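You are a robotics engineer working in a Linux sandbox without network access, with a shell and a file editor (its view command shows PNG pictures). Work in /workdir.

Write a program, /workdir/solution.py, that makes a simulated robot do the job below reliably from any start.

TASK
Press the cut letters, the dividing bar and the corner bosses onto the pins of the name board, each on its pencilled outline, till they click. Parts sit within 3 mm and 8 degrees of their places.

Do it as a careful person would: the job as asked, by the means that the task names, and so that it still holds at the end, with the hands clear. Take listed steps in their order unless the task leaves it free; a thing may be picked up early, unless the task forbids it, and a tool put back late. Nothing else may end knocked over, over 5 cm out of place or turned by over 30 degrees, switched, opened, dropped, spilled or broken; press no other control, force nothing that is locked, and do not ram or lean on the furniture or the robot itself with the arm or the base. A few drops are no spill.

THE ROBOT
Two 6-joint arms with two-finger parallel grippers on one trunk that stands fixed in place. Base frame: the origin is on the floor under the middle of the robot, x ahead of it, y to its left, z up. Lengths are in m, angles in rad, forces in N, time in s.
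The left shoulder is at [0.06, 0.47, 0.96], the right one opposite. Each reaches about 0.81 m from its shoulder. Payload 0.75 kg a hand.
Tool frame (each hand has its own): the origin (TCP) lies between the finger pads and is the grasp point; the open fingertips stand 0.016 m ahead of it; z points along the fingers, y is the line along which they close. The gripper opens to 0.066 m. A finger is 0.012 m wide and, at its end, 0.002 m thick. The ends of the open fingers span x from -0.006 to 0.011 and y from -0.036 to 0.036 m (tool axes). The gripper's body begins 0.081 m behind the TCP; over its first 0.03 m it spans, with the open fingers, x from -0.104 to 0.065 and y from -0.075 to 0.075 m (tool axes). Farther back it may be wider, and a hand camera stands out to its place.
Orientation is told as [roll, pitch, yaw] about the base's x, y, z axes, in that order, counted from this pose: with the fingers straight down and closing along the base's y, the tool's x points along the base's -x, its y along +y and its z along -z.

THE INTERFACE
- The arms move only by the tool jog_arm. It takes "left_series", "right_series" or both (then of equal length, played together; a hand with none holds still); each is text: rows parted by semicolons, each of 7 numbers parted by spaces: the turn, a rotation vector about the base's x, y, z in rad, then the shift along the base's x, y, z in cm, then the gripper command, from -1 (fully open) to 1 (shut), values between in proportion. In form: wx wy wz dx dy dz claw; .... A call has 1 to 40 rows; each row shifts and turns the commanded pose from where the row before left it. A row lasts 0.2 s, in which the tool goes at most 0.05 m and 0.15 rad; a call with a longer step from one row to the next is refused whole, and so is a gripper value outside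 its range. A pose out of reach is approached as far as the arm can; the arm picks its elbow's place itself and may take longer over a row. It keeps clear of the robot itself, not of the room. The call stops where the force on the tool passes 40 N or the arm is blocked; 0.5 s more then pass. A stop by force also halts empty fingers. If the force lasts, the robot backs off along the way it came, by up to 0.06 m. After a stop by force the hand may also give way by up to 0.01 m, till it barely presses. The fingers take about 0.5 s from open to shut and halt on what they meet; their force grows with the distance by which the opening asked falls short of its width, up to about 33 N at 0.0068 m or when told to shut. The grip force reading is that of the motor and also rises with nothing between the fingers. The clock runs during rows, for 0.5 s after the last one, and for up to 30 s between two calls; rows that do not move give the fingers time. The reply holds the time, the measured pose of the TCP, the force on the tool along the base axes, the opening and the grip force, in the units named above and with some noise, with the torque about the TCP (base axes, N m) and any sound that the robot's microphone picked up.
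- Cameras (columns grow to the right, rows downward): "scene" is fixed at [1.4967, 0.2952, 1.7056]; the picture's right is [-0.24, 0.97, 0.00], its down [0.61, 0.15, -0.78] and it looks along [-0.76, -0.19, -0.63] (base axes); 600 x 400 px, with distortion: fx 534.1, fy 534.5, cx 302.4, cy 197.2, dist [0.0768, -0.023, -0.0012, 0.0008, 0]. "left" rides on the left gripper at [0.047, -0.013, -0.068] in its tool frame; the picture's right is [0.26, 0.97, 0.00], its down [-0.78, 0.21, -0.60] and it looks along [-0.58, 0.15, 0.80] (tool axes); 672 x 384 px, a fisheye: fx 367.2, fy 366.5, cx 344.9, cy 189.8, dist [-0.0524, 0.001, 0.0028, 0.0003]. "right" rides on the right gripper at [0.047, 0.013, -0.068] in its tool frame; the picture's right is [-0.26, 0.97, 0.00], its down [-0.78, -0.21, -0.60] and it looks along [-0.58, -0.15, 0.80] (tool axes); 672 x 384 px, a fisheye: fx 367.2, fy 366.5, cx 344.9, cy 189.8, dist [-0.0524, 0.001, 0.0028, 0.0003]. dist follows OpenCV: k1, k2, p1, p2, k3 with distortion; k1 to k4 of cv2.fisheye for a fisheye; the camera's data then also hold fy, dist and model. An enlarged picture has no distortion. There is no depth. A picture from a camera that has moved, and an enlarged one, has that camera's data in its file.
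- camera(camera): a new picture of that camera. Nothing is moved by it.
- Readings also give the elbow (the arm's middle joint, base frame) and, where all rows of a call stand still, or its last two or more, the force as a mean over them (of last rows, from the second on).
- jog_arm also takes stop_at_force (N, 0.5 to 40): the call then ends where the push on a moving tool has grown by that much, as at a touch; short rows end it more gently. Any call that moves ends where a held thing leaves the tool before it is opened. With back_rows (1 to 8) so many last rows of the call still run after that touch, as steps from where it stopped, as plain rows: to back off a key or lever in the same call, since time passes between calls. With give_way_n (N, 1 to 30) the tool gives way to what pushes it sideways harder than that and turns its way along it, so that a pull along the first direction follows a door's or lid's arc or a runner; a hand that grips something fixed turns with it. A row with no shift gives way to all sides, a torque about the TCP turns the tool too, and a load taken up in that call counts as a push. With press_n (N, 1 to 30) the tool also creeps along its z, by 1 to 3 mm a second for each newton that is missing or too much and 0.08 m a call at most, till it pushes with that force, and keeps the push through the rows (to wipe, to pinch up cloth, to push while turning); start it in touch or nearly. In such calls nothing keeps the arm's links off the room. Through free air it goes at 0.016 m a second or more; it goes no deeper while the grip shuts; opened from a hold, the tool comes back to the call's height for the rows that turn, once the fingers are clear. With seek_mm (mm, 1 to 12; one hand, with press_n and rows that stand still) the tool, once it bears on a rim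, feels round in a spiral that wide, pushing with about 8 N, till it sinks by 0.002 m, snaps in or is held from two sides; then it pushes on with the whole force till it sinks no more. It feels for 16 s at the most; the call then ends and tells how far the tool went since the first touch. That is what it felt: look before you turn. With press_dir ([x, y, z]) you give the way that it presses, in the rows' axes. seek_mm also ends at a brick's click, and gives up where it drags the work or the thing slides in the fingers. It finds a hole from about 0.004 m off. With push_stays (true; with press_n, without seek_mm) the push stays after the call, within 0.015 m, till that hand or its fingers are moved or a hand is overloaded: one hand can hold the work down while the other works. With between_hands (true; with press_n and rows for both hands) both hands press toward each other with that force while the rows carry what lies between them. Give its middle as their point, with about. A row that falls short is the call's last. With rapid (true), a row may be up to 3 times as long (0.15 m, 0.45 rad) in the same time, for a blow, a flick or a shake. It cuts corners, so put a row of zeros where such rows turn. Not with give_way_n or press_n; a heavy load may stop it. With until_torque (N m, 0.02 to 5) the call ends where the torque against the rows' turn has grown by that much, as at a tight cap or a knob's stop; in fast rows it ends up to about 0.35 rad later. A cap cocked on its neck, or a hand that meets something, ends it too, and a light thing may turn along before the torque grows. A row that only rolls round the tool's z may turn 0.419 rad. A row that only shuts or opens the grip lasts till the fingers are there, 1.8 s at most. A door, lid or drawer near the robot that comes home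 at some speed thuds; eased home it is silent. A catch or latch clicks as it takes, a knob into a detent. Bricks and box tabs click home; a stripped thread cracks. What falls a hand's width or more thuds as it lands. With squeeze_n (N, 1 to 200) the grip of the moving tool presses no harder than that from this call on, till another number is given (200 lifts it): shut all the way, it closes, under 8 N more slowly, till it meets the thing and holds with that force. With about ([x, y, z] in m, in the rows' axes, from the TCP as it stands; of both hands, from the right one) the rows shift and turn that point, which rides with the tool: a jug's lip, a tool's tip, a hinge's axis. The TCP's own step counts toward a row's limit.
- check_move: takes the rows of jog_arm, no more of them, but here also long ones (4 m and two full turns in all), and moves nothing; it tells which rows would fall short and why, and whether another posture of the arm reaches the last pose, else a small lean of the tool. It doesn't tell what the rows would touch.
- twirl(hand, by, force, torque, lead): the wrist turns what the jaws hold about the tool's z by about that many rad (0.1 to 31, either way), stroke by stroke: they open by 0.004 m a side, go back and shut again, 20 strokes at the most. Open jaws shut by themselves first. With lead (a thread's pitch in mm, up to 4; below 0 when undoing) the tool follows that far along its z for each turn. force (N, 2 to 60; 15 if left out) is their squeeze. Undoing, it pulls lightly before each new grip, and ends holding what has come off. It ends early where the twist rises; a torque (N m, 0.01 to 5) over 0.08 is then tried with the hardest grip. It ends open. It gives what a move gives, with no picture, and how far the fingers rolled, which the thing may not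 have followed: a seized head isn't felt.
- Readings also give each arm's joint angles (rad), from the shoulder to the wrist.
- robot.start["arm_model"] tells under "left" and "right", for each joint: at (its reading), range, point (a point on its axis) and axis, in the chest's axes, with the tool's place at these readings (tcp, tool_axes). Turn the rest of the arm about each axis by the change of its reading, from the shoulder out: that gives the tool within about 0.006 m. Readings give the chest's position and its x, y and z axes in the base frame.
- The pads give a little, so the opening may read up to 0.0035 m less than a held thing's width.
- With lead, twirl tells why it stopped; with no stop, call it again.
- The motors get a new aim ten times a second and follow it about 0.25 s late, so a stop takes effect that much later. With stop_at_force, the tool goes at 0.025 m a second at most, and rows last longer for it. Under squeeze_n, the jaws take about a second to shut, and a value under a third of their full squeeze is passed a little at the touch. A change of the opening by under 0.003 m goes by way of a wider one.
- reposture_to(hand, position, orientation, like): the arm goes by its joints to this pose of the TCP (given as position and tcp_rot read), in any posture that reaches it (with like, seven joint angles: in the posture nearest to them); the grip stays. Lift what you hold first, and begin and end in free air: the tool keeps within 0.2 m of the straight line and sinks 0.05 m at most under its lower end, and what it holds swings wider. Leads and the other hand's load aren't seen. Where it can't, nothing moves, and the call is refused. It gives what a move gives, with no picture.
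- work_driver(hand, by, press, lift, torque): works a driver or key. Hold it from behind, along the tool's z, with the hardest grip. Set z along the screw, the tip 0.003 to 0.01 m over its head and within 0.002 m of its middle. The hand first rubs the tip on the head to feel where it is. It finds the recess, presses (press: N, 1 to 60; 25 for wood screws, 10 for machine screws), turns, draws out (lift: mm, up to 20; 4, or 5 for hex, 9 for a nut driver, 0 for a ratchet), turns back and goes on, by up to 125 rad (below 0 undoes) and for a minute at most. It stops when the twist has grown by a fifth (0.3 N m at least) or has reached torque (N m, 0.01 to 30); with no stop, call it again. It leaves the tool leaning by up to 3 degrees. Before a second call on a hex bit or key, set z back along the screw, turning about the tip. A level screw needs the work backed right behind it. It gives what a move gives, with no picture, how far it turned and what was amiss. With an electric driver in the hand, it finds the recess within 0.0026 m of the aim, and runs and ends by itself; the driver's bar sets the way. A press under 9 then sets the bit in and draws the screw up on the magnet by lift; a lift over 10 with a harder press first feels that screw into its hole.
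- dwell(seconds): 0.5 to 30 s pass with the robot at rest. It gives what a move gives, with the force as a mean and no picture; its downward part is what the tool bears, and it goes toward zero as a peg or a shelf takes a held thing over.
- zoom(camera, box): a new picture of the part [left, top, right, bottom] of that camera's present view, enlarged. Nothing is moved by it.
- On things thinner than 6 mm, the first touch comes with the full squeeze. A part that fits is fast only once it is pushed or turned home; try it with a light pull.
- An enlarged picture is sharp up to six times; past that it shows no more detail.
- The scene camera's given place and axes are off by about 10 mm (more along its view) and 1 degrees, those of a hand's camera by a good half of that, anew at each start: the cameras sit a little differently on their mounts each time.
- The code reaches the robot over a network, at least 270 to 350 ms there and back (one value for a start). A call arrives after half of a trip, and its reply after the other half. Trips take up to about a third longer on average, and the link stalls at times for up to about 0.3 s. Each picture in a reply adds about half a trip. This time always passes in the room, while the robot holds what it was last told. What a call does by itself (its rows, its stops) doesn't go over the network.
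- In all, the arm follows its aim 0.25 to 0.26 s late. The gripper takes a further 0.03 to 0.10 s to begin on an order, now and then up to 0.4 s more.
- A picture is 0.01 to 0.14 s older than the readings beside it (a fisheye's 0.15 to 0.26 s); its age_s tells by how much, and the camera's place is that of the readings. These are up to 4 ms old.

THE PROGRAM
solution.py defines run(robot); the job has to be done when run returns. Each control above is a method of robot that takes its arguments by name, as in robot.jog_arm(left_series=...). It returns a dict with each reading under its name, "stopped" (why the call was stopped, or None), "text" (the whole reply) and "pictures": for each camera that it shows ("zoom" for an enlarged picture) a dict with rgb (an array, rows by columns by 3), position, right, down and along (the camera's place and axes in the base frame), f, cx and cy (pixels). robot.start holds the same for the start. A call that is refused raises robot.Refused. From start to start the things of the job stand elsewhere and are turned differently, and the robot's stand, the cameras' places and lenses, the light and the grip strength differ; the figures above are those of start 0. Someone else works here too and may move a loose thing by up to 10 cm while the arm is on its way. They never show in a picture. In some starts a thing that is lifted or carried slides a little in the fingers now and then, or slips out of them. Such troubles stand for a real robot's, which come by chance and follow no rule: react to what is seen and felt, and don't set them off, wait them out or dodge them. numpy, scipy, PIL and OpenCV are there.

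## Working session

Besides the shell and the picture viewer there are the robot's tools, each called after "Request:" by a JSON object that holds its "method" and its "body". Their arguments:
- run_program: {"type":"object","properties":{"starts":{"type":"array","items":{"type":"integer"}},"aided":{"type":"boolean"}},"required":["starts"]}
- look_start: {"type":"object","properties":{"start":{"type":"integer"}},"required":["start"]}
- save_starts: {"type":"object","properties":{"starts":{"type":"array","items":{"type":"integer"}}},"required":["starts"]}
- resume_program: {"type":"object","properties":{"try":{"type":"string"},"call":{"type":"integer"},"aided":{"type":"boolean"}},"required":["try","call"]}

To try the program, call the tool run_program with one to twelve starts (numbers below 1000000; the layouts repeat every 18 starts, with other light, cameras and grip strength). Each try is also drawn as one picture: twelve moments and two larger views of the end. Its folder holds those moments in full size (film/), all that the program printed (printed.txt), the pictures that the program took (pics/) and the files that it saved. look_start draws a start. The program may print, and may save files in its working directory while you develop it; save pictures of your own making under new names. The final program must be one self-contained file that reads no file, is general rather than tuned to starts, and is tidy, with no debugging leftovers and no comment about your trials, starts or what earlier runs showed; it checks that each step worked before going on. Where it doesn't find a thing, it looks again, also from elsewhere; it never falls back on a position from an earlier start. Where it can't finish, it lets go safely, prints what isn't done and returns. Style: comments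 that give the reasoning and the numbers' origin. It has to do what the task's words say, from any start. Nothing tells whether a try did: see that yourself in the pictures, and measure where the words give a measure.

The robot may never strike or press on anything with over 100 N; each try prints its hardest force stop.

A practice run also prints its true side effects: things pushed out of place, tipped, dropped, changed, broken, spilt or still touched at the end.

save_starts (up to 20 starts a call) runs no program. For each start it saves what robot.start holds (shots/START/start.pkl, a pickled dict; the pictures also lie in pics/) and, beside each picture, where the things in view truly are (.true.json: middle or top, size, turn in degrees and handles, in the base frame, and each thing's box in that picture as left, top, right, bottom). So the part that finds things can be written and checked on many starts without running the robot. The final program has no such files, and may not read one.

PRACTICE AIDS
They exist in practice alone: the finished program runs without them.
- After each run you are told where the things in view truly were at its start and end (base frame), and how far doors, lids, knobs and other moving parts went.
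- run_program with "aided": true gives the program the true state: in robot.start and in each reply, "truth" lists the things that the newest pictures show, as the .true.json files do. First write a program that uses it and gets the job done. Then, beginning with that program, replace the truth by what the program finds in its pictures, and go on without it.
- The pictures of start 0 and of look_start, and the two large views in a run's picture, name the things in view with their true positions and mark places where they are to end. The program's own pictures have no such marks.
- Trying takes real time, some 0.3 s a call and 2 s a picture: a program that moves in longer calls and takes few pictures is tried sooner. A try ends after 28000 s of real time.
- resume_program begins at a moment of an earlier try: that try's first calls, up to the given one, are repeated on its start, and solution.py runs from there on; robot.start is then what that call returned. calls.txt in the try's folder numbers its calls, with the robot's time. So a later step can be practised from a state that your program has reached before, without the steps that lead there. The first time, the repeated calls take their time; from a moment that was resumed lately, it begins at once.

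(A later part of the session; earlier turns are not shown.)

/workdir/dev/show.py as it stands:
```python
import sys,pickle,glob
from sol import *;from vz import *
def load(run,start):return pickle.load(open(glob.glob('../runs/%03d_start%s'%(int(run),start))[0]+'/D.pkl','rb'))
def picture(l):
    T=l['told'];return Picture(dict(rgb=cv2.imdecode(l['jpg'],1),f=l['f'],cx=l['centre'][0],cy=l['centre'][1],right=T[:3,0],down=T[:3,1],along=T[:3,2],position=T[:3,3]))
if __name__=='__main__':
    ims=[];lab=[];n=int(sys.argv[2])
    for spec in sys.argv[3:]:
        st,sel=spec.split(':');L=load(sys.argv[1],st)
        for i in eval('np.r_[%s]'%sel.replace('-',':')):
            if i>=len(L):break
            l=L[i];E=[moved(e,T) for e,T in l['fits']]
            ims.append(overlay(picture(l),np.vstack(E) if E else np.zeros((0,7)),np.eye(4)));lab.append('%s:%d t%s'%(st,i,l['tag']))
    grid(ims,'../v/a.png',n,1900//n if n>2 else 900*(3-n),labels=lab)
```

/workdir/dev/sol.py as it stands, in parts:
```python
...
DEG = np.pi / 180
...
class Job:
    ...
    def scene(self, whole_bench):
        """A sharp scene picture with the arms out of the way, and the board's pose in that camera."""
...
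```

```bash
cd /workdir/dev; cat > dr.py <<'E'
import sys
from show import *
for st in sys.argv[2:]:
    L=[l for l in load(sys.argv[1],st) if 'state' in l][6:]
    b0=L[0]['state'][36:];last=b0;o=''
    for l in L:
        b=l['state'][36:]
        if np.linalg.norm((b-last)[:2])>2.5e-3 or abs(b[3]-last[3])>1*DEG:
            o+=' t%s%s(%.0f,%.0f,%.1f°)'%(l['tag'],l['arm'][0],*(b-last)[:2]*1e3,(b-last)[3]/DEG);last=b
    print(st,o,'TOTAL',np.round((b-b0)[:2]*1e3),round((b-b0)[3]/DEG,1))
E
python3 dr.py 19 36 37 38 39 41 43 44 45 46 47; python3 show.py 19 1 46:6; python3 - <<'E'
from PIL import Image
im=Image.open('/workdir/v/a.png');im.crop((0,0,1800,1000)).save('/workdir/v/a.png')
E
```

```text
36  t302l(-24,12,0.1°) t546l(-2,3,0.9°) t803r(-4,2,0.2°) t916r(-0,-4,-0.4°) t1233r(-3,0,0.4°) TOTAL [-33.  12.] 1.9
37  t977l(-23,24,0.0°) t1055l(5,-43,0.7°) t1075r(-3,-1,-0.4°) t1300r(-0,-3,0.4°) TOTAL [-21. -22.] 0.7
38  t320l(-3,-0,0.3°) t467r(-3,-2,-0.3°) t833l(-1,2,-0.6°) t910l(-16,29,0.1°) t974l(-2,3,0.9°) t1380l(-1,-3,0.7°) TOTAL [-27.  29.] 1.0
39  t178l(3,-1,-0.4°) t391l(-2,1,-0.1°) t1157l(-2,1,1.1°) TOTAL [-2.  2.] 0.6
41  t226l(-1,2,0.1°) t824r(-3,-1,-0.5°) t920r(-1,-3,0.0°) t1038r(-1,-4,-0.0°) t1156l(-3,-2,-0.7°) TOTAL [-11.  -6.] -0.9
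43  t227r(-22,-16,-0.1°) t394l(-3,2,0.5°) t488l(-1,2,0.2°) t636r(-1,3,-0.0°) t761r(0,-5,-0.0°) t933l(-3,1,-0.8°) t1089l(-3,-2,-0.4°) t1244r(-0,3,-0.2°) TOTAL [-34. -11.] -1.0
44  t296l(-20,-10,0.1°) t318r(-1,-0,1.0°) t900l(-2,2,0.3°) t1250r(-1,2,0.3°) TOTAL [-24.  -5.] 2.2
45  t769l(2,1,1.0°) t973r(2,-2,0.0°) t1070l(-22,-21,0.1°) t1077l(-5,-0,0.6°) TOTAL [-22. -25.] 1.8
46  t225l(2,-3,-0.2°) t242l(-2,3,0.2°) t562l(-3,0,0.3°) t913l(-2,3,-0.4°) TOTAL [-6.  4.] 0.4
47  t280l(-19,-22,-0.2°) t296r(-2,-1,1.4°) t405l(1,-2,-0.1°) t545r(-2,1,0.1°) t622l(-1,-3,0.1°) t960l(-2,2,0.1°) t1225l(-2,-2,-0.5°) t1291l(-1,-2,0.2°) t1418l(-3,-1,-0.3°) TOTAL [-32. -32.] 0.6
```

View /workdir/v/a.png

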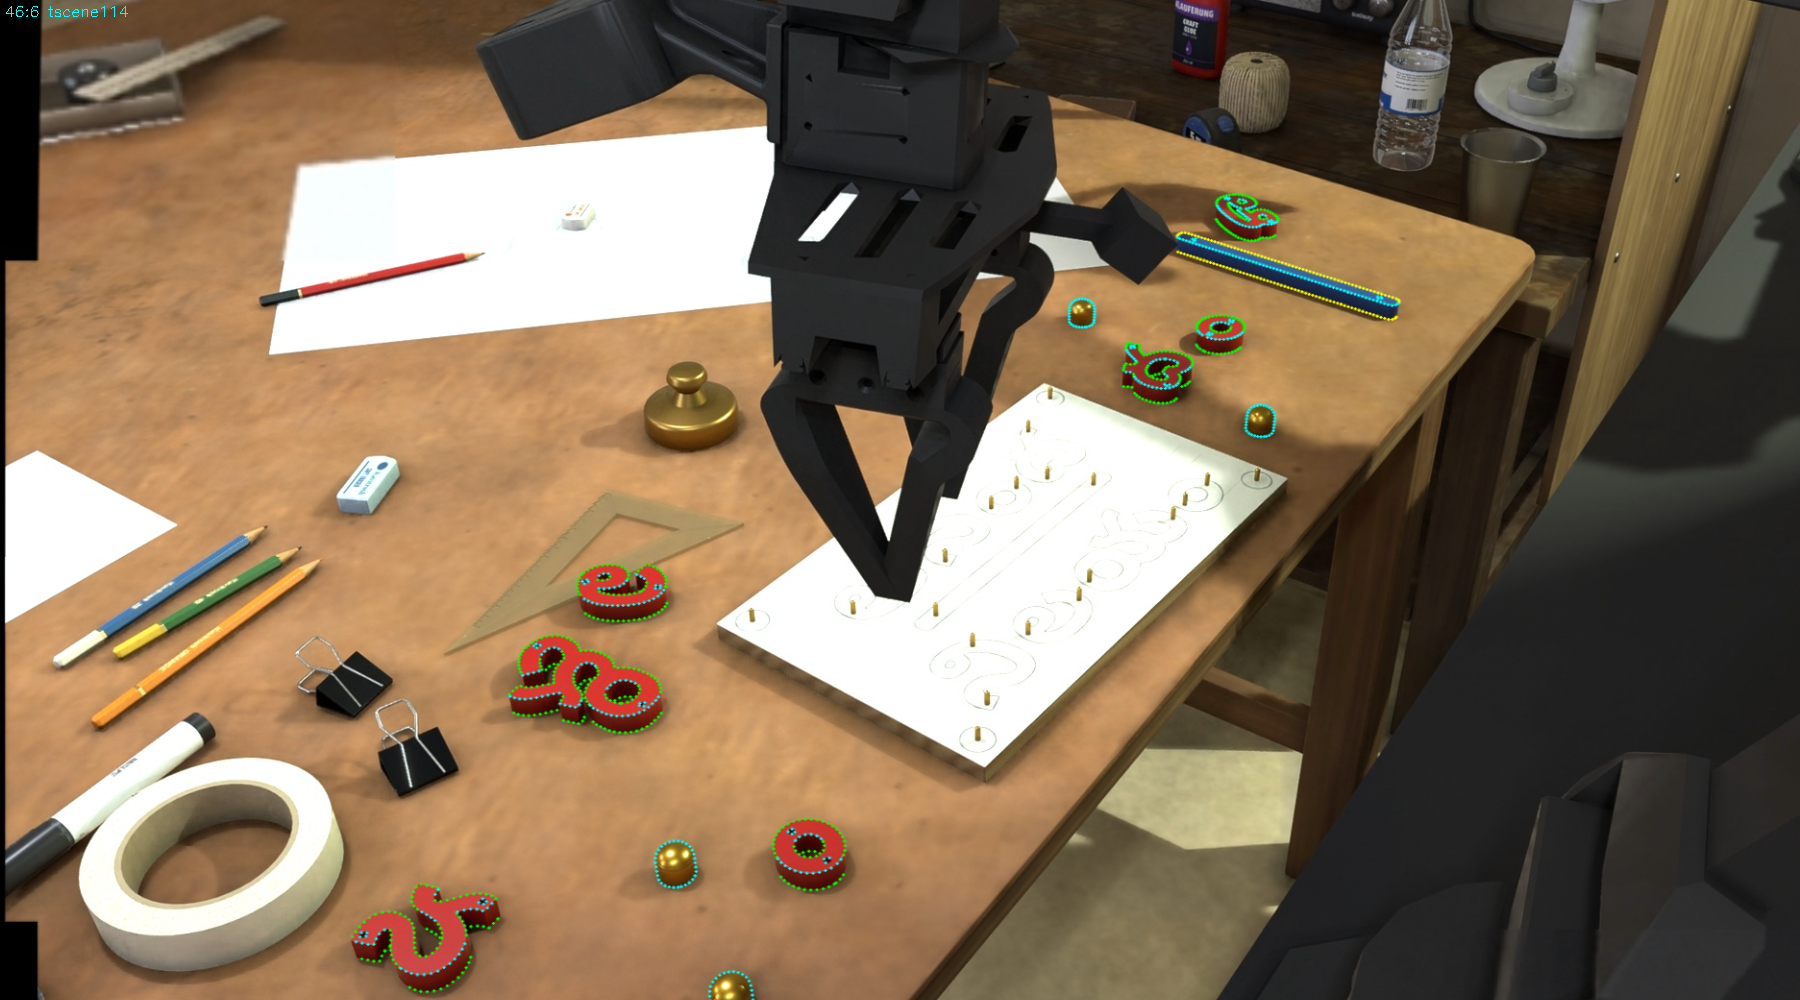

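```bash
cd /workdir; ls shots | wc -l; python3 - <<'E'
import pickle,glob,numpy as np
np.set_printoptions(precision=2,suppress=True)
R=[]
for f in glob.glob('shots/*/start.pkl'):
    n=int(f.split('/')[1]);d=pickle.load(open(f,'rb'))['pictures']['scene']
    R.append((n%18,n,np.array(d['position']),np.array(d['along']),round(d['f'])))
for r in sorted(R,key=lambda r:r[:2]):print(*r)
E
grep -n "pop" -B6 -A9 runs/019_start36/trace.txt runs/018_start31/trace.txt | cut -d- -f3- | cut -c1-160
```

```text
18
0 0 [1.5  0.3  1.71] [-0.76 -0.19 -0.63] 534
1 1 [ 1.03 -0.47  1.38] [-0.64  0.49 -0.59] 477
2 2 [ 0.99 -0.2   1.59] [-0.56  0.26 -0.78] 510
3 3 [1.05 0.39 1.43] [-0.73 -0.27 -0.63] 521
4 4 [ 1.26 -0.21  1.38] [-0.78  0.22 -0.58] 499
5 5 [ 1.17 -0.39  1.41] [-0.72  0.35 -0.59] 502
6 6 [1.24 0.11 1.44] [-0.78 -0.08 -0.62] 458
7 7 [ 1.21 -0.22  1.4 ] [-0.78  0.24 -0.58] 534
8 8 [ 1.25 -0.02  1.41] [-0.8   0.06 -0.59] 487
9 9 [ 1.27 -0.02  1.37] [-0.84  0.09 -0.53] 458
10 10 [ 1.05 -0.34  1.47] [-0.64  0.37 -0.67] 483
11 11 [1.1  0.32 1.6 ] [-0.59 -0.25 -0.77] 489
12 12 [1.21 0.06 1.42] [-0.82  0.05 -0.57] 495
13 13 [ 1.02 -0.21  1.59] [-0.58  0.21 -0.79] 498
14 14 [1.19 0.58 1.43] [-0.72 -0.39 -0.57] 494
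15 15 [ 1.26 -0.11  1.41] [-0.8   0.14 -0.59] 517
16 16 [ 0.96 -0.31  1.59] [-0.57  0.33 -0.75] 473
17 17 [1.17 0.26 1.49] [-0.77 -0.1  -0.63] 481
 1486     p [-0.58  0.43  0.45 -1.76 -0.44 -2.98] F [ 7.7 -3.8  7.6] op 17.9
 1488     p [-0.71  0.39  0.39 -1.63 -0.49 -3.19] F [10.9 -5.6 11.9] op 17.9
 1489     p [-1.14  0.75  0.46 -1.88 -0.44 -3.28] F [ 8.2 -2.4 13.3] op 17.9
 1490     p [-1.54  1.    0.72 -2.07 -0.42 -3.32] F [ 6.2  0.2 14.7] op 17.9
 1491     HEARD snap STOP None
 1491     p [-1.94  1.2   1.   -2.31 -0.46 -3.43] F [12.8 -4.9 15.9] op 17.9
runs/019_start36/trace.txt:1104: 1492     HEARD pop STOP None
 1492     p [-1.8   1.2   1.05 -2.55 -0.18 -3.19] F [ 0.7  3.7 10.1] op 17.7
 1493     p [-0.82  0.83  0.45 -2.53 -0.36 -3.01] F [-4.3  4.2  7. ] op 17.7
 1493   release 
 1496   inspect 
 1498      pic 98
 1498       fit [4] 0.99 81 [ 0.   -0.   -0.   -1.56  0.59 -2.27]
 1498       fit [0, 1, 2, 3, 4, 6] 0.67 367 [-0.16  0.06  0.09 -0.21 -1.54  0.52]
 1498     FINAL beside 0.47 [-2.71]
 1498  carry_out ===== right boss cost 1.3 place 10 from [ 492.86 -152.13  742.41] to [146.  80.   0.] lean 39 real 1529

 1286     p [ 0.73  0.3  -0.47  1.58 -1.76 -0.1 ] F [-1.7  0.7 13.2] op 17.4
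 1287     p [ 0.59  1.22 -0.89 -0.08 -4.83 -8.59] F [4.3 4.2 9.1] op 17.3
 1288     p [ 0.64  1.3  -0.84 -0.1  -4.81 -8.61] F [ 4.9  4.5 11.1] op 17.3
 1289     p [ 1.06  1.79 -1.03 -0.43 -5.09 -8.58] F [ 5.1  3.3 13.1] op 17.3
 1290     HEARD snap STOP None
 1290     p [ 1.13  1.99 -1.06 -0.61 -5.19 -8.62] F [ 8.5  6.3 15.5] op 17.3
runs/018_start31/trace.txt:729: 1291     HEARD pop STOP None
 1291     p [ 1.14  1.72 -1.37 -0.59 -5.15 -8.46] F [3.5 3.1 8.8] op 17.3
 1292     p [ 0.54  1.48 -0.98 -0.9  -5.36 -8.56] F [-5.4 -4.5  5.7] op 17.3
 1292   release 
 1296   inspect 
 1297      pic 76
 1297       fit [4] 0.63 56 [ 0.07 -0.11 -0.   -2.94 -1.51 -3.54]
 1297       fit [0, 1, 4] 0.92 319 [-0.05 -0.08 -0.63  1.71 -2.07 -0.1 ]
 1297     FINAL beside 1.20 [-3.57]
```

```bash
cd /workdir; python3 - <<'E'
import json,glob,numpy as np
np.set_printoptions(precision=2,suppress=True)
R={}
for d in sorted(glob.glob('runs/*')):
    f=sorted(glob.glob(d+'/pics/*scene.json'))
    if f:
        j=json.load(open(f[0]));n=int(d.split('start')[1].split('_')[0]);R[n]=(np.array(j['position']),np.array(j['along']))
for n in sorted(R):print(n,n%18,*R[n])
E
grep -h "HEARD" runs/*/trace.txt | sed 's/^ *[0-9]* *//; s/STOP.*//' | sort | uniq -c; du -sh runs; df -h . | tail -1
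```

```text
1 1 [ 1.03 -0.47  1.38] [-0.64  0.49 -0.59]
3 3 [1.05 0.39 1.43] [-0.73 -0.27 -0.63]
10 10 [ 1.05 -0.34  1.47] [-0.64  0.37 -0.67]
12 12 [1.21 0.06 1.42] [-0.82  0.05 -0.57]
17 17 [1.17 0.26 1.49] [-0.77 -0.1  -0.63]
18 0 [0.96 0.35 1.69] [-0.48 -0.28 -0.83]
19 1 [1.17 0.19 1.53] [-0.73 -0.05 -0.69]
20 2 [1.02 0.4  1.55] [-0.62 -0.29 -0.73]
21 3 [ 0.93 -0.02  1.61] [-0.6   0.12 -0.79]
22 4 [1.36 0.12 1.44] [-0.83 -0.12 -0.55]
23 5 [0.88 0.54 1.64] [-0.4  -0.46 -0.79]
24 6 [1.08 0.09 1.62] [-0.61 -0.08 -0.79]
25 7 [1.1  0.28 1.57] [-0.66 -0.2  -0.73]
26 8 [1.2  0.31 1.42] [-0.77 -0.25 -0.58]
27 9 [1.24 0.16 1.42] [-0.82 -0.06 -0.57]
28 10 [1.06 0.17 1.64] [-0.64 -0.05 -0.77]
29 11 [ 0.96 -0.45  1.59] [-0.46  0.42 -0.78]
30 12 [ 1.09 -0.16  1.53] [-0.69  0.23 -0.68]
31 13 [ 1.   -0.27  1.59] [-0.56  0.26 -0.79]
32 14 [1.3  0.37 1.4 ] [-0.82 -0.2  -0.54]
33 15 [ 1.22 -0.11  1.47] [-0.75  0.14 -0.65]
34 16 [0.99 0.34 1.68] [-0.59 -0.19 -0.79]
35 17 [0.99 0.73 1.41] [-0.6  -0.53 -0.59]
36 0 [ 1.27 -0.15  1.42] [-0.75  0.21 -0.63]
37 1 [0.99 0.63 1.51] [-0.57 -0.47 -0.67]
38 2 [1.22 0.23 1.37] [-0.82 -0.14 -0.55]
39 3 [0.9  0.31 1.62] [-0.58 -0.19 -0.79]
40 4 [1.27 0.21 1.4 ] [-0.8  -0.17 -0.58]
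41 5 [ 1.29 -0.1   1.4 ] [-0.84  0.09 -0.54]
42 6 [1.27 0.19 1.37] [-0.82 -0.16 -0.55]
43 7 [ 1.14 -0.27  1.46] [-0.72  0.28 -0.63]
44 8 [ 0.91 -0.26  1.69] [-0.46  0.22 -0.86]
45 9 [1.05 0.47 1.54] [-0.64 -0.34 -0.68]
46 10 [0.03 0.85 1.38] [ 0.44 -0.67 -0.59]
47 11 [1.1  0.16 1.64] [-0.6  -0.1  -0.79]
     32 HEARD None 
      3 HEARD pop 
    200 HEARD snap 
      1 HEARD thud 
2.7G	runs
/dev/vda        252G  4.6G   77G   6% /
```

Request:
{"method": "save_starts", "body": {"starts": [1000,1001,1002,1003,1004,1005,1006,1007,1008,1009,1010,1011,1012,1013,1014,1015,1016,1017,1018,1019]}}

```text
shots/1000: start.pkl, pics/000_scene.true.json, pics/000_right.true.json, pics/000_left.true.json
shots/1001: start.pkl, pics/000_scene.true.json, pics/000_right.true.json, pics/000_left.true.json
shots/1002: start.pkl, pics/000_scene.true.json, pics/000_right.true.json, pics/000_left.true.json
shots/1003: start.pkl, pics/000_scene.true.json, pics/000_right.true.json, pics/000_left.true.json
shots/1004: start.pkl, pics/000_scene.true.json, pics/000_right.true.json, pics/000_left.true.json
shots/1005: start.pkl, pics/000_scene.true.json, pics/000_right.true.json, pics/000_left.true.json
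shots/1006: start.pkl, pics/000_scene.true.json, pics/000_right.true.json, pics/000_left.true.json
shots/1007: start.pkl, pics/000_scene.true.json, pics/000_right.true.json, pics/000_left.true.json
shots/1008: start.pkl, pics/000_scene.true.json, pics/000_right.true.json, pics/000_left.true.json
shots/1009: start.pkl, pics/000_scene.true.json, pics/000_right.true.json, pics/000_left.true.json
shots/1010: start.pkl, pics/000_scene.true.json, pics/000_right.true.json, pics/000_left.true.json
shots/1011: start.pkl, pics/000_scene.true.json, pics/000_right.true.json, pics/000_left.true.json
shots/1012: start.pkl, pics/000_scene.true.json, pics/000_right.true.json, pics/000_left.true.json
shots/1013: start.pkl, pics/000_scene.true.json, pics/000_right.true.json, pics/000_left.true.json
shots/1014: start.pkl, pics/000_scene.true.json, pics/000_right.true.json, pics/000_left.true.json
shots/1015: start.pkl, pics/000_scene.true.json, pics/000_right.true.json, pics/000_left.true.json
shots/1016: start.pkl, pics/000_scene.true.json, pics/000_right.true.json, pics/000_left.true.json
shots/1017: start.pkl, pics/000_scene.true.json, pics/000_right.true.json, pics/000_left.true.json
shots/1018: start.pkl, pics/000_scene.true.json, pics/000_right.true.json, pics/000_left.true.json
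shots/1019: start.pkl, pics/000_scene.true.json, pics/000_right.true.json, pics/000_left.true.json
```

Request:
{"method": "save_starts", "body": {"starts": [1020,1021,1022,1023,1024,1025,1026,1027,1028,1029,1030,1031,1032,1033,1034,1035,1036,1037,1038,1039]}}

```text
shots/1020: start.pkl, pics/000_scene.true.json, pics/000_right.true.json, pics/000_left.true.json
shots/1021: start.pkl, pics/000_scene.true.json, pics/000_right.true.json, pics/000_left.true.json
shots/1022: start.pkl, pics/000_scene.true.json, pics/000_right.true.json, pics/000_left.true.json
shots/1023: start.pkl, pics/000_scene.true.json, pics/000_right.true.json, pics/000_left.true.json
shots/1024: start.pkl, pics/000_scene.true.json, pics/000_right.true.json, pics/000_left.true.json
shots/1025: start.pkl, pics/000_scene.true.json, pics/000_right.true.json, pics/000_left.true.json
shots/1026: start.pkl, pics/000_scene.true.json, pics/000_right.true.json, pics/000_left.true.json
shots/1027: start.pkl, pics/000_scene.true.json, pics/000_right.true.json, pics/000_left.true.json
shots/1028: start.pkl, pics/000_scene.true.json, pics/000_right.true.json, pics/000_left.true.json
shots/1029: start.pkl, pics/000_scene.true.json, pics/000_right.true.json, pics/000_left.true.json
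shots/1030: start.pkl, pics/000_scene.true.json, pics/000_right.true.json, pics/000_left.true.json
shots/1031: start.pkl, pics/000_scene.true.json, pics/000_right.true.json, pics/000_left.true.json
shots/1032: start.pkl, pics/000_scene.true.json, pics/000_right.true.json, pics/000_left.true.json
shots/1033: start.pkl, pics/000_scene.true.json, pics/000_right.true.json, pics/000_left.true.json
shots/1034: start.pkl, pics/000_scene.true.json, pics/000_right.true.json, pics/000_left.true.json
shots/1035: start.pkl, pics/000_scene.true.json, pics/000_right.true.json, pics/000_left.true.json
shots/1036: start.pkl, pics/000_scene.true.json, pics/000_right.true.json, pics/000_left.true.json
shots/1037: start.pkl, pics/000_scene.true.json, pics/000_right.true.json, pics/000_left.true.json
shots/1038: start.pkl, pics/000_scene.true.json, pics/000_right.true.json, pics/000_left.true.json
shots/1039: start.pkl, pics/000_scene.true.json, pics/000_right.true.json, pics/000_left.true.json
```

Request:
{"method": "save_starts", "body": {"starts": [1040,1041,1042,1043,1044,1045,1046,1047,1048,1049,1050,1051,1052,1053,1054,1055,1056,1057,1058,1059]}}

```text
shots/1040: start.pkl, pics/000_scene.true.json, pics/000_right.true.json, pics/000_left.true.json
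shots/1041: start.pkl, pics/000_scene.true.json, pics/000_right.true.json, pics/000_left.true.json
shots/1042: start.pkl, pics/000_scene.true.json, pics/000_right.true.json, pics/000_left.true.json
shots/1043: start.pkl, pics/000_scene.true.json, pics/000_right.true.json, pics/000_left.true.json
shots/1044: start.pkl, pics/000_scene.true.json, pics/000_right.true.json, pics/000_left.true.json
shots/1045: start.pkl, pics/000_scene.true.json, pics/000_right.true.json, pics/000_left.true.json
shots/1046: start.pkl, pics/000_scene.true.json, pics/000_right.true.json, pics/000_left.true.json
shots/1047: start.pkl, pics/000_scene.true.json, pics/000_right.true.json, pics/000_left.true.json
shots/1048: start.pkl, pics/000_scene.true.json, pics/000_right.true.json, pics/000_left.true.json
shots/1049: start.pkl, pics/000_scene.true.json, pics/000_right.true.json, pics/000_left.true.json
shots/1050: start.pkl, pics/000_scene.true.json, pics/000_right.true.json, pics/000_left.true.json
shots/1051: start.pkl, pics/000_scene.true.json, pics/000_right.true.json, pics/000_left.true.json
shots/1052: start.pkl, pics/000_scene.true.json, pics/000_right.true.json, pics/000_left.true.json
shots/1053: start.pkl, pics/000_scene.true.json, pics/000_right.true.json, pics/000_left.true.json
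shots/1054: start.pkl, pics/000_scene.true.json, pics/000_right.true.json, pics/000_left.true.json
shots/1055: start.pkl, pics/000_scene.true.json, pics/000_right.true.json, pics/000_left.true.json
shots/1056: start.pkl, pics/000_scene.true.json, pics/000_right.true.json, pics/000_left.true.json
shots/1057: start.pkl, pics/000_scene.true.json, pics/000_right.true.json, pics/000_left.true.json
shots/1058: start.pkl, pics/000_scene.true.json, pics/000_right.true.json, pics/000_left.true.json
shots/1059: start.pkl, pics/000_scene.true.json, pics/000_right.true.json, pics/000_left.true.json
```

```bash
cd /workdir; python3 - <<'E'
import pickle,glob,json,numpy as np
np.set_printoptions(precision=2,suppress=True)
for n in range(1000,1060):
    d=pickle.load(open('shots/%d/start.pkl'%n,'rb'))['pictures']['scene']
    t=json.load(open('shots/%d/pics/000_scene.true.json'%n))
    if n==1000: print(str(t)[:600])
    p=np.array(d['position'])
    if p[0]<0.85: print(n,n%18,p,np.array(d['along']))
E
```

```text
{'time_s': 0.0, 'things': [{'name': 'name board', 'centre': [0.451, 0.17, 0.75], 'size': [0.32, 0.19, 0.021], 'yaw': -93.0, 'tilt': 0, 'foot_top_z': [0.74, 0.761], 'box': [245, 187, 396, 311]}, {'name': 'cut letter', 'centre': [0.54, -0.31, 0.746], 'size': [0.06, 0.036, 0.012], 'yaw': 149.0, 'tilt': 0, 'foot_top_z': [0.74, 0.752], 'box': [135, 180, 160, 196]}, {'name': 'cut letter', 'centre': [0.525, 0.56, 0.746], 'size': [0.052, 0.052, 0.012], 'yaw': -177.0, 'tilt': 0, 'foot_top_z': [0.74, 0.752], 'box': [454, 340, 481, 372]}, {'name': 'cut letter', 'centre': [0.47, -0.13, 0.746], 'size': [0.
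1008 0 [0.61 0.08 1.87] [-0.15  0.   -0.99]
1009 1 [0.78 0.77 1.53] [-0.39 -0.6  -0.7 ]
1017 9 [ 0.65 -0.56  1.56] [-0.29  0.56 -0.78]
1020 12 [ 0.7  -0.67  1.39] [-0.41  0.67 -0.62]
1027 1 [ 0.48 -0.72  1.71] [-0.09  0.66 -0.75]
1046 2 [0.83 0.64 1.53] [-0.43 -0.52 -0.74]
1051 7 [ 0.84 -0.36  1.67] [-0.43  0.31 -0.85]
```

```bash
cd /workdir; tail -22 runs/019_start40/trace.txt | cut -c1-200; python3 - <<'E'
import sys;sys.path.insert(0,'dev')
from PIL import Image
fs=['runs/019_start40/film/11_1164s.png','runs/019_start40/film/10_1046s.png']+['shots/%d/pics/000_scene.png'%n for n in (1008,1017,1020,1027)]
W=Image.new('RGB',(1800,1800))
for i,f in enumerate(fs):
    im=Image.open(f).convert('RGB');im=im.resize((900,int(900*im.height/im.width)),Image.LANCZOS);W.paste(im,(900*(i%2),600*(i//2)))
W.save('v/a.png')
E
```

```text
 1134     pic 69
 1134      fit [2, 6] 0.02 1 [-0.02  0.03  5.26  2.95  2.19  0.02]
 1134      fit [2, 6] 0.02 3 [-0.09 -0.04 27.55 -5.71  0.31 -0.05]
 1139     pic 70
 1139      fit [2, 6] 0.00 0 [0. 0. 0. 0. 0. 0.]
 1139      fit [2, 6] 0.00 0 [0. 0. 0. 0. 0. 0.]
 1144     pic 71
 1144      fit [2, 6] 0.05 8 [ 0.28 -0.56 18.69 -5.    0.97 -0.02]
 1144      fit [2, 6] 0.05 8 [  0.27  -0.12   9.24   3.51 -14.69  -0.14]
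 1144      fit [2, 6] 0.09 12 [ 3.62  2.67 -2.44 -9.7   2.99 -3.53]
 1144      fit [2, 6] 0.09 14 [-7.16 12.8  27.54 -1.33  1.96 -6.87]
 1144      fit [2, 6] 0.20 15 [1.91 0.26 8.39 5.87 2.5  4.21]
 1144      fit [2, 6] 0.07 12 [-6.08 -0.95 23.45  2.67 -5.76  0.43]
 1150     pic 72
 1150      fit [2, 6] 0.00 0 [-0.   -0.   -0.18 -0.01  0.42 -0.  ]
 1150      fit [2, 6] 0.01 1 [ 0.01  0.03  3.63  5.65  2.87 -0.06]
 1150      fit [2, 6] 0.01 0 [ 0.03  0.03 -3.2   0.97 -2.57  0.04]
 1150      fit [2, 6] 0.00 0 [-0.  0.  0.  0.  0.  0.]
 1150      fit [2, 6] 0.01 0 [-0.   -0.01  6.61 -1.56 -0.78  0.02]
 1150      fit [2, 6] 0.00 0 [-0.    0.07  8.72  2.82  2.09 -0.04]
 1154     HEARD None STOP stopped in row 9 (right hand): the arm was blocked (hand on something outside); the commanded pose is now the measured one
 1155   !! look_around the right arm stopped: stopped in row 9 (right hand): the arm was blocked (hand on something outside); the commanded pose is now the measured one
```

View /workdir/v/a.png

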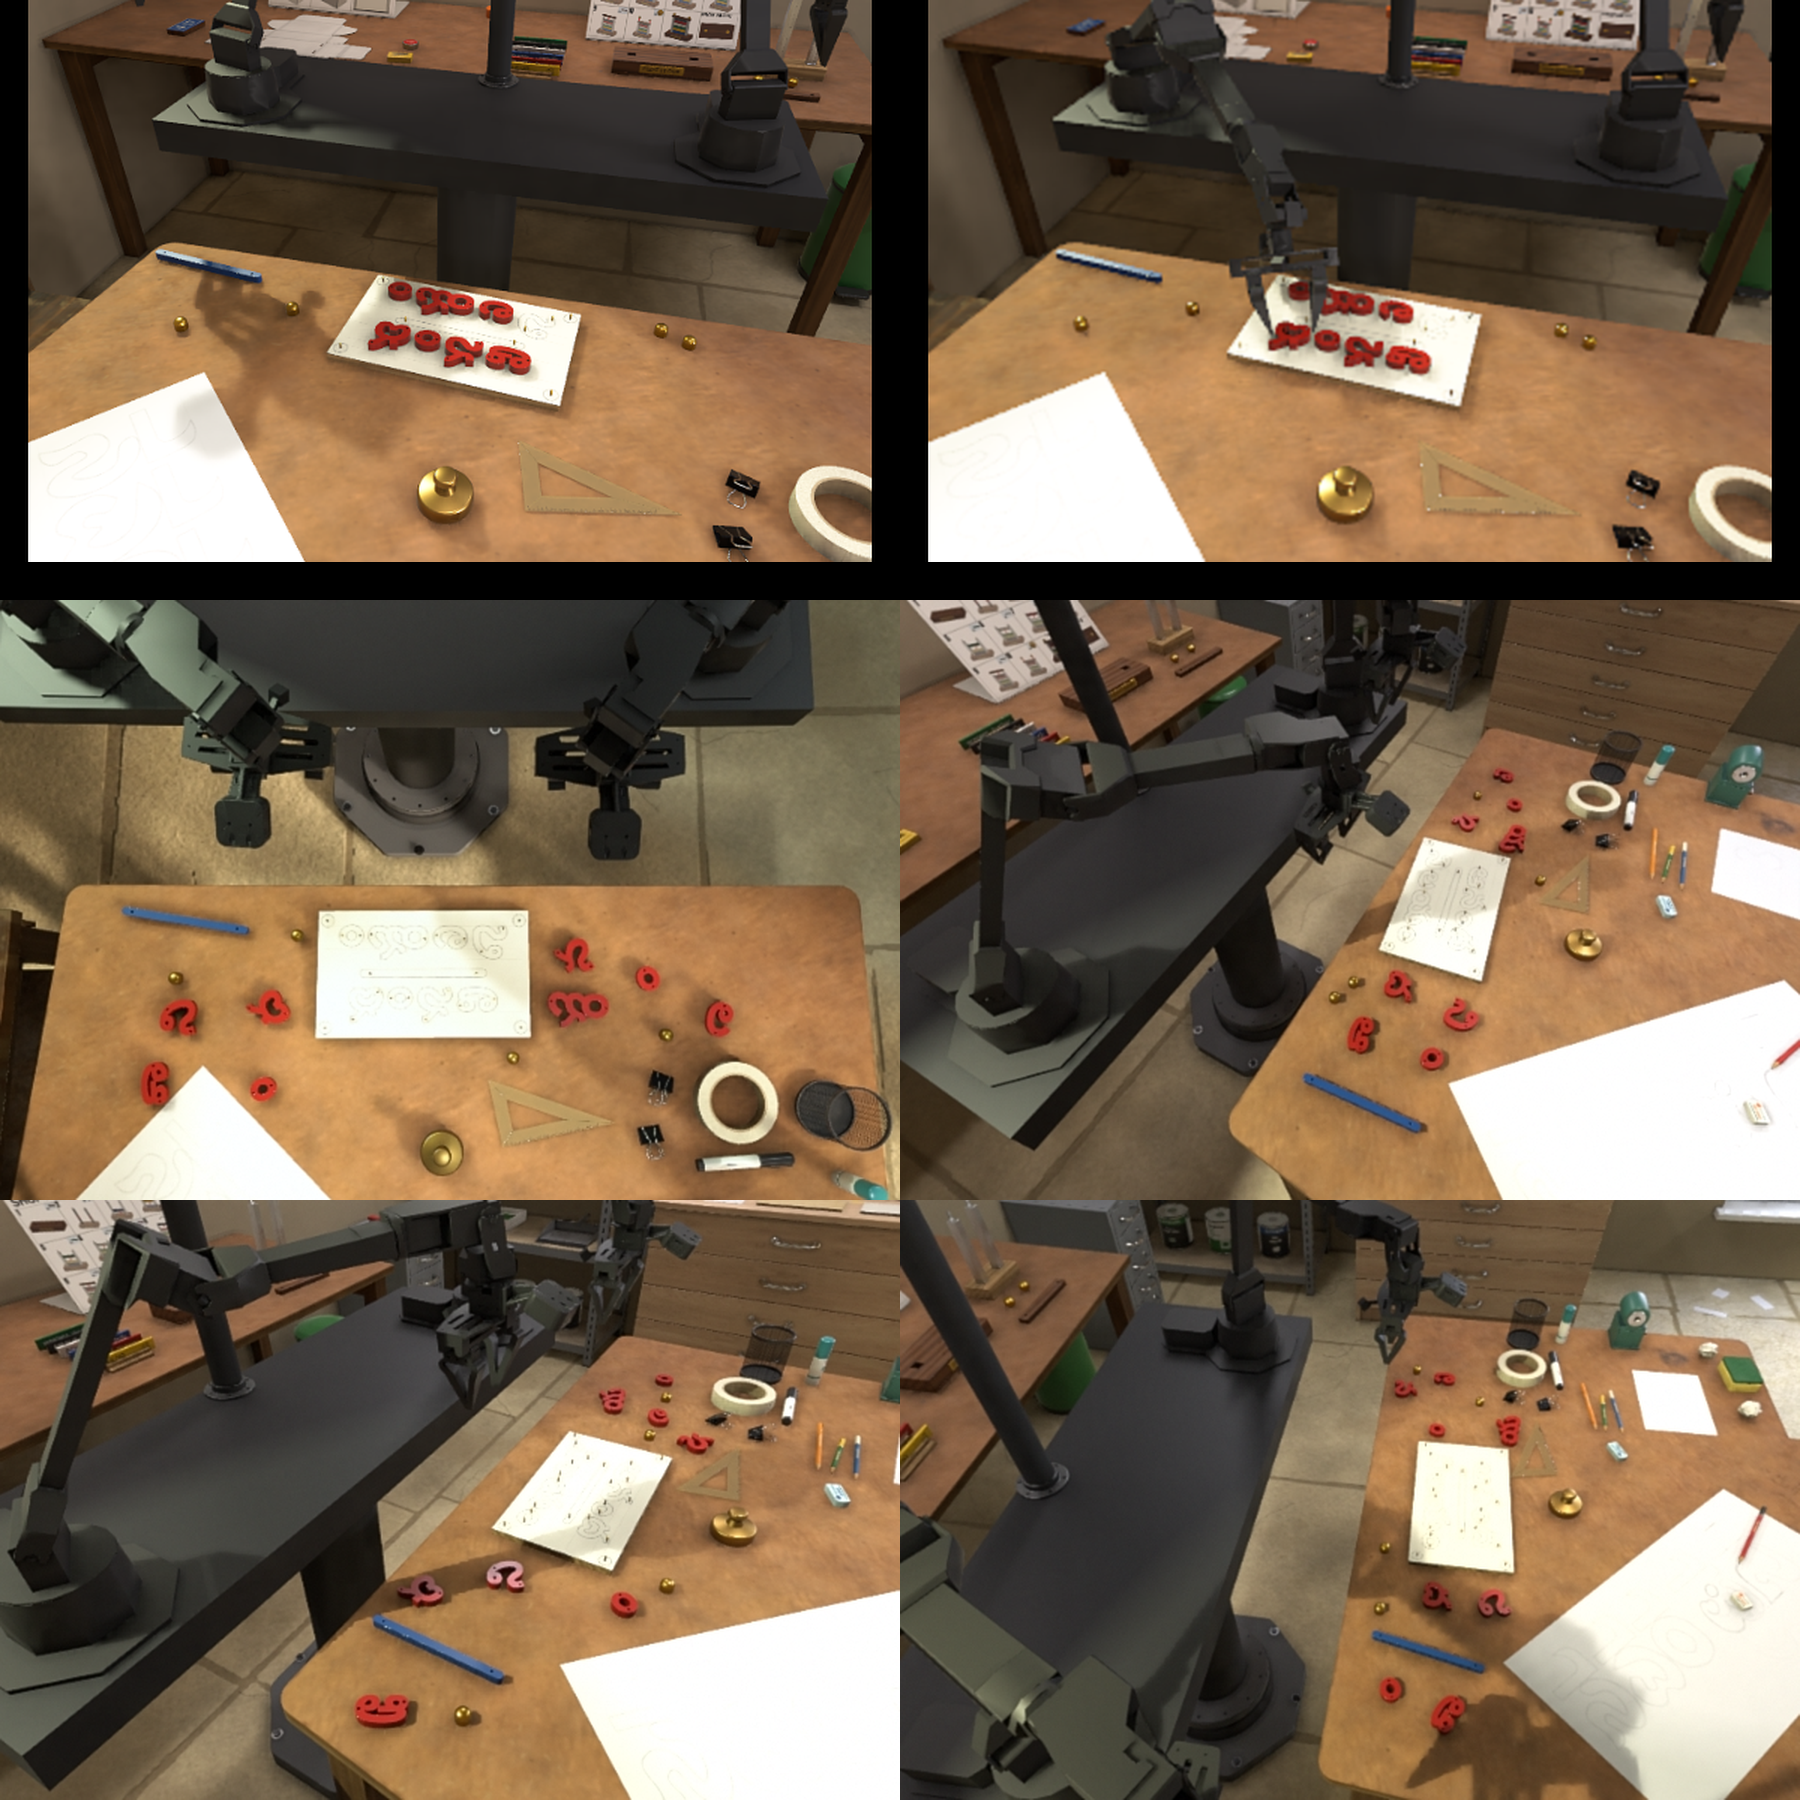

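```bash
cd /workdir; grep -n "=====.* ni \|stock \[" runs/019_start46/trace.txt | cut -c1-420; awk '/look_around/{f=1} f&&/pic/{print; n++} n>8{exit}' runs/019_start46/trace.txt; cd dev; python3 - <<'E'
import json
t=json.load(open('/workdir/shots/1000/pics/000_scene.true.json'))
for x in t['things']:print(x['name'],x['centre'],x['size'])
E
```

```text
38:  114    stock [('boss', 454, 470, 743, 0), ('bar', 467, -241, 741, 177), ('boss', 381, 515, 743, 0), ('o', 404, 428, 742, 168), ('boss', 389, -40, 743, 0), ('na', 522, 561, 742, -176), ('boss', 564, -99, 743, 0), ('la', 621, 329, 743, -142), ('o', 466, -130, 742, 80), ('ya', 581, 405, 742, 2), ('da', 482, -54, 742, -83), ('aa', 536, -310, 742, 148)] missing ['ni'] board [  446.79   172.43   755.22 -1632.33]
615:  877    stock [('boss', 455, 469, 742, 0), ('bar', 466, -242, 740, 175), ('boss', 381, 514, 742, 0), ('boss', 390, -41, 742, 0), ('boss', 565, -100, 742, 0)] missing ['ni'] board [  441.78   175.57   754.34 -1634.12]
646:  929  carry_out ===== left ni cost 45.8 place 4 from [625.56  37.1  742.6 ] to [-101.   -47.5    0. ] lean 39 real 968
664:  982    stock [('boss', 455, 469, 742, 0), ('bar', 467, -242, 740, 177), ('boss', 381, 514, 742, 0), ('boss', 565, -100, 742, 0), ('boss', 390, -41, 742, 0)] missing ['ni'] board [  441.85   175.75   754.34 -1633.81]
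668:  982    stock [('boss', 455, 469, 742, 0), ('bar', 467, -242, 740, 177), ('boss', 381, 514, 742, 0), ('boss', 390, -41, 742, 0), ('boss', 565, -100, 742, 0)] missing ['ni'] board [  441.85   175.75   754.34 -1633.81]
694: 1056  carry_out ===== left ni cost 46.4 place 4 from [626.36  50.93 742.36] to [-101.   -47.5    0. ] lean 39 real 1125
  913     pic 54
  918     pic 55
  923     pic 56
  929     pic 57
  952      pic 58
  982    pic 59
  982    pic 60
 1040     pic 61
 1045     pic 62
name board [0.451, 0.17, 0.75] [0.32, 0.19, 0.021]
cut letter [0.54, -0.31, 0.746] [0.06, 0.036, 0.012]
cut letter [0.525, 0.56, 0.746] [0.052, 0.052, 0.012]
cut letter [0.47, -0.13, 0.746] [0.037, 0.032, 0.012]
cut letter [0.486, -0.055, 0.746] [0.051, 0.052, 0.012]
cut letter [0.629, 0.035, 0.746] [0.052, 0.051, 0.012]
cut letter [0.624, 0.329, 0.747] [0.051, 0.036, 0.012]
cut letter [0.585, 0.404, 0.746] [0.09, 0.052, 0.012]
cut letter [0.408, 0.427, 0.746] [0.037, 0.032, 0.012]
dividing bar [0.47, -0.239, 0.746] [0.19, 0.012, 0.012]
corner boss [0.569, -0.101, 0.748] [0.019, 0.019, 0.017]
corner boss [0.394, -0.042, 0.748] [0.019, 0.019, 0.017]
corner boss [0.384, 0.512, 0.748] [0.019, 0.019, 0.017]
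corner boss [0.458, 0.467, 0.748] [0.019, 0.019, 0.017]
set square [0.643, 0.326, 0.741] [0.17, 0.098, 0.002]Traceback (most recent call last):
  File "<stdin>", line 3, in <module>
KeyError: 'size'
```

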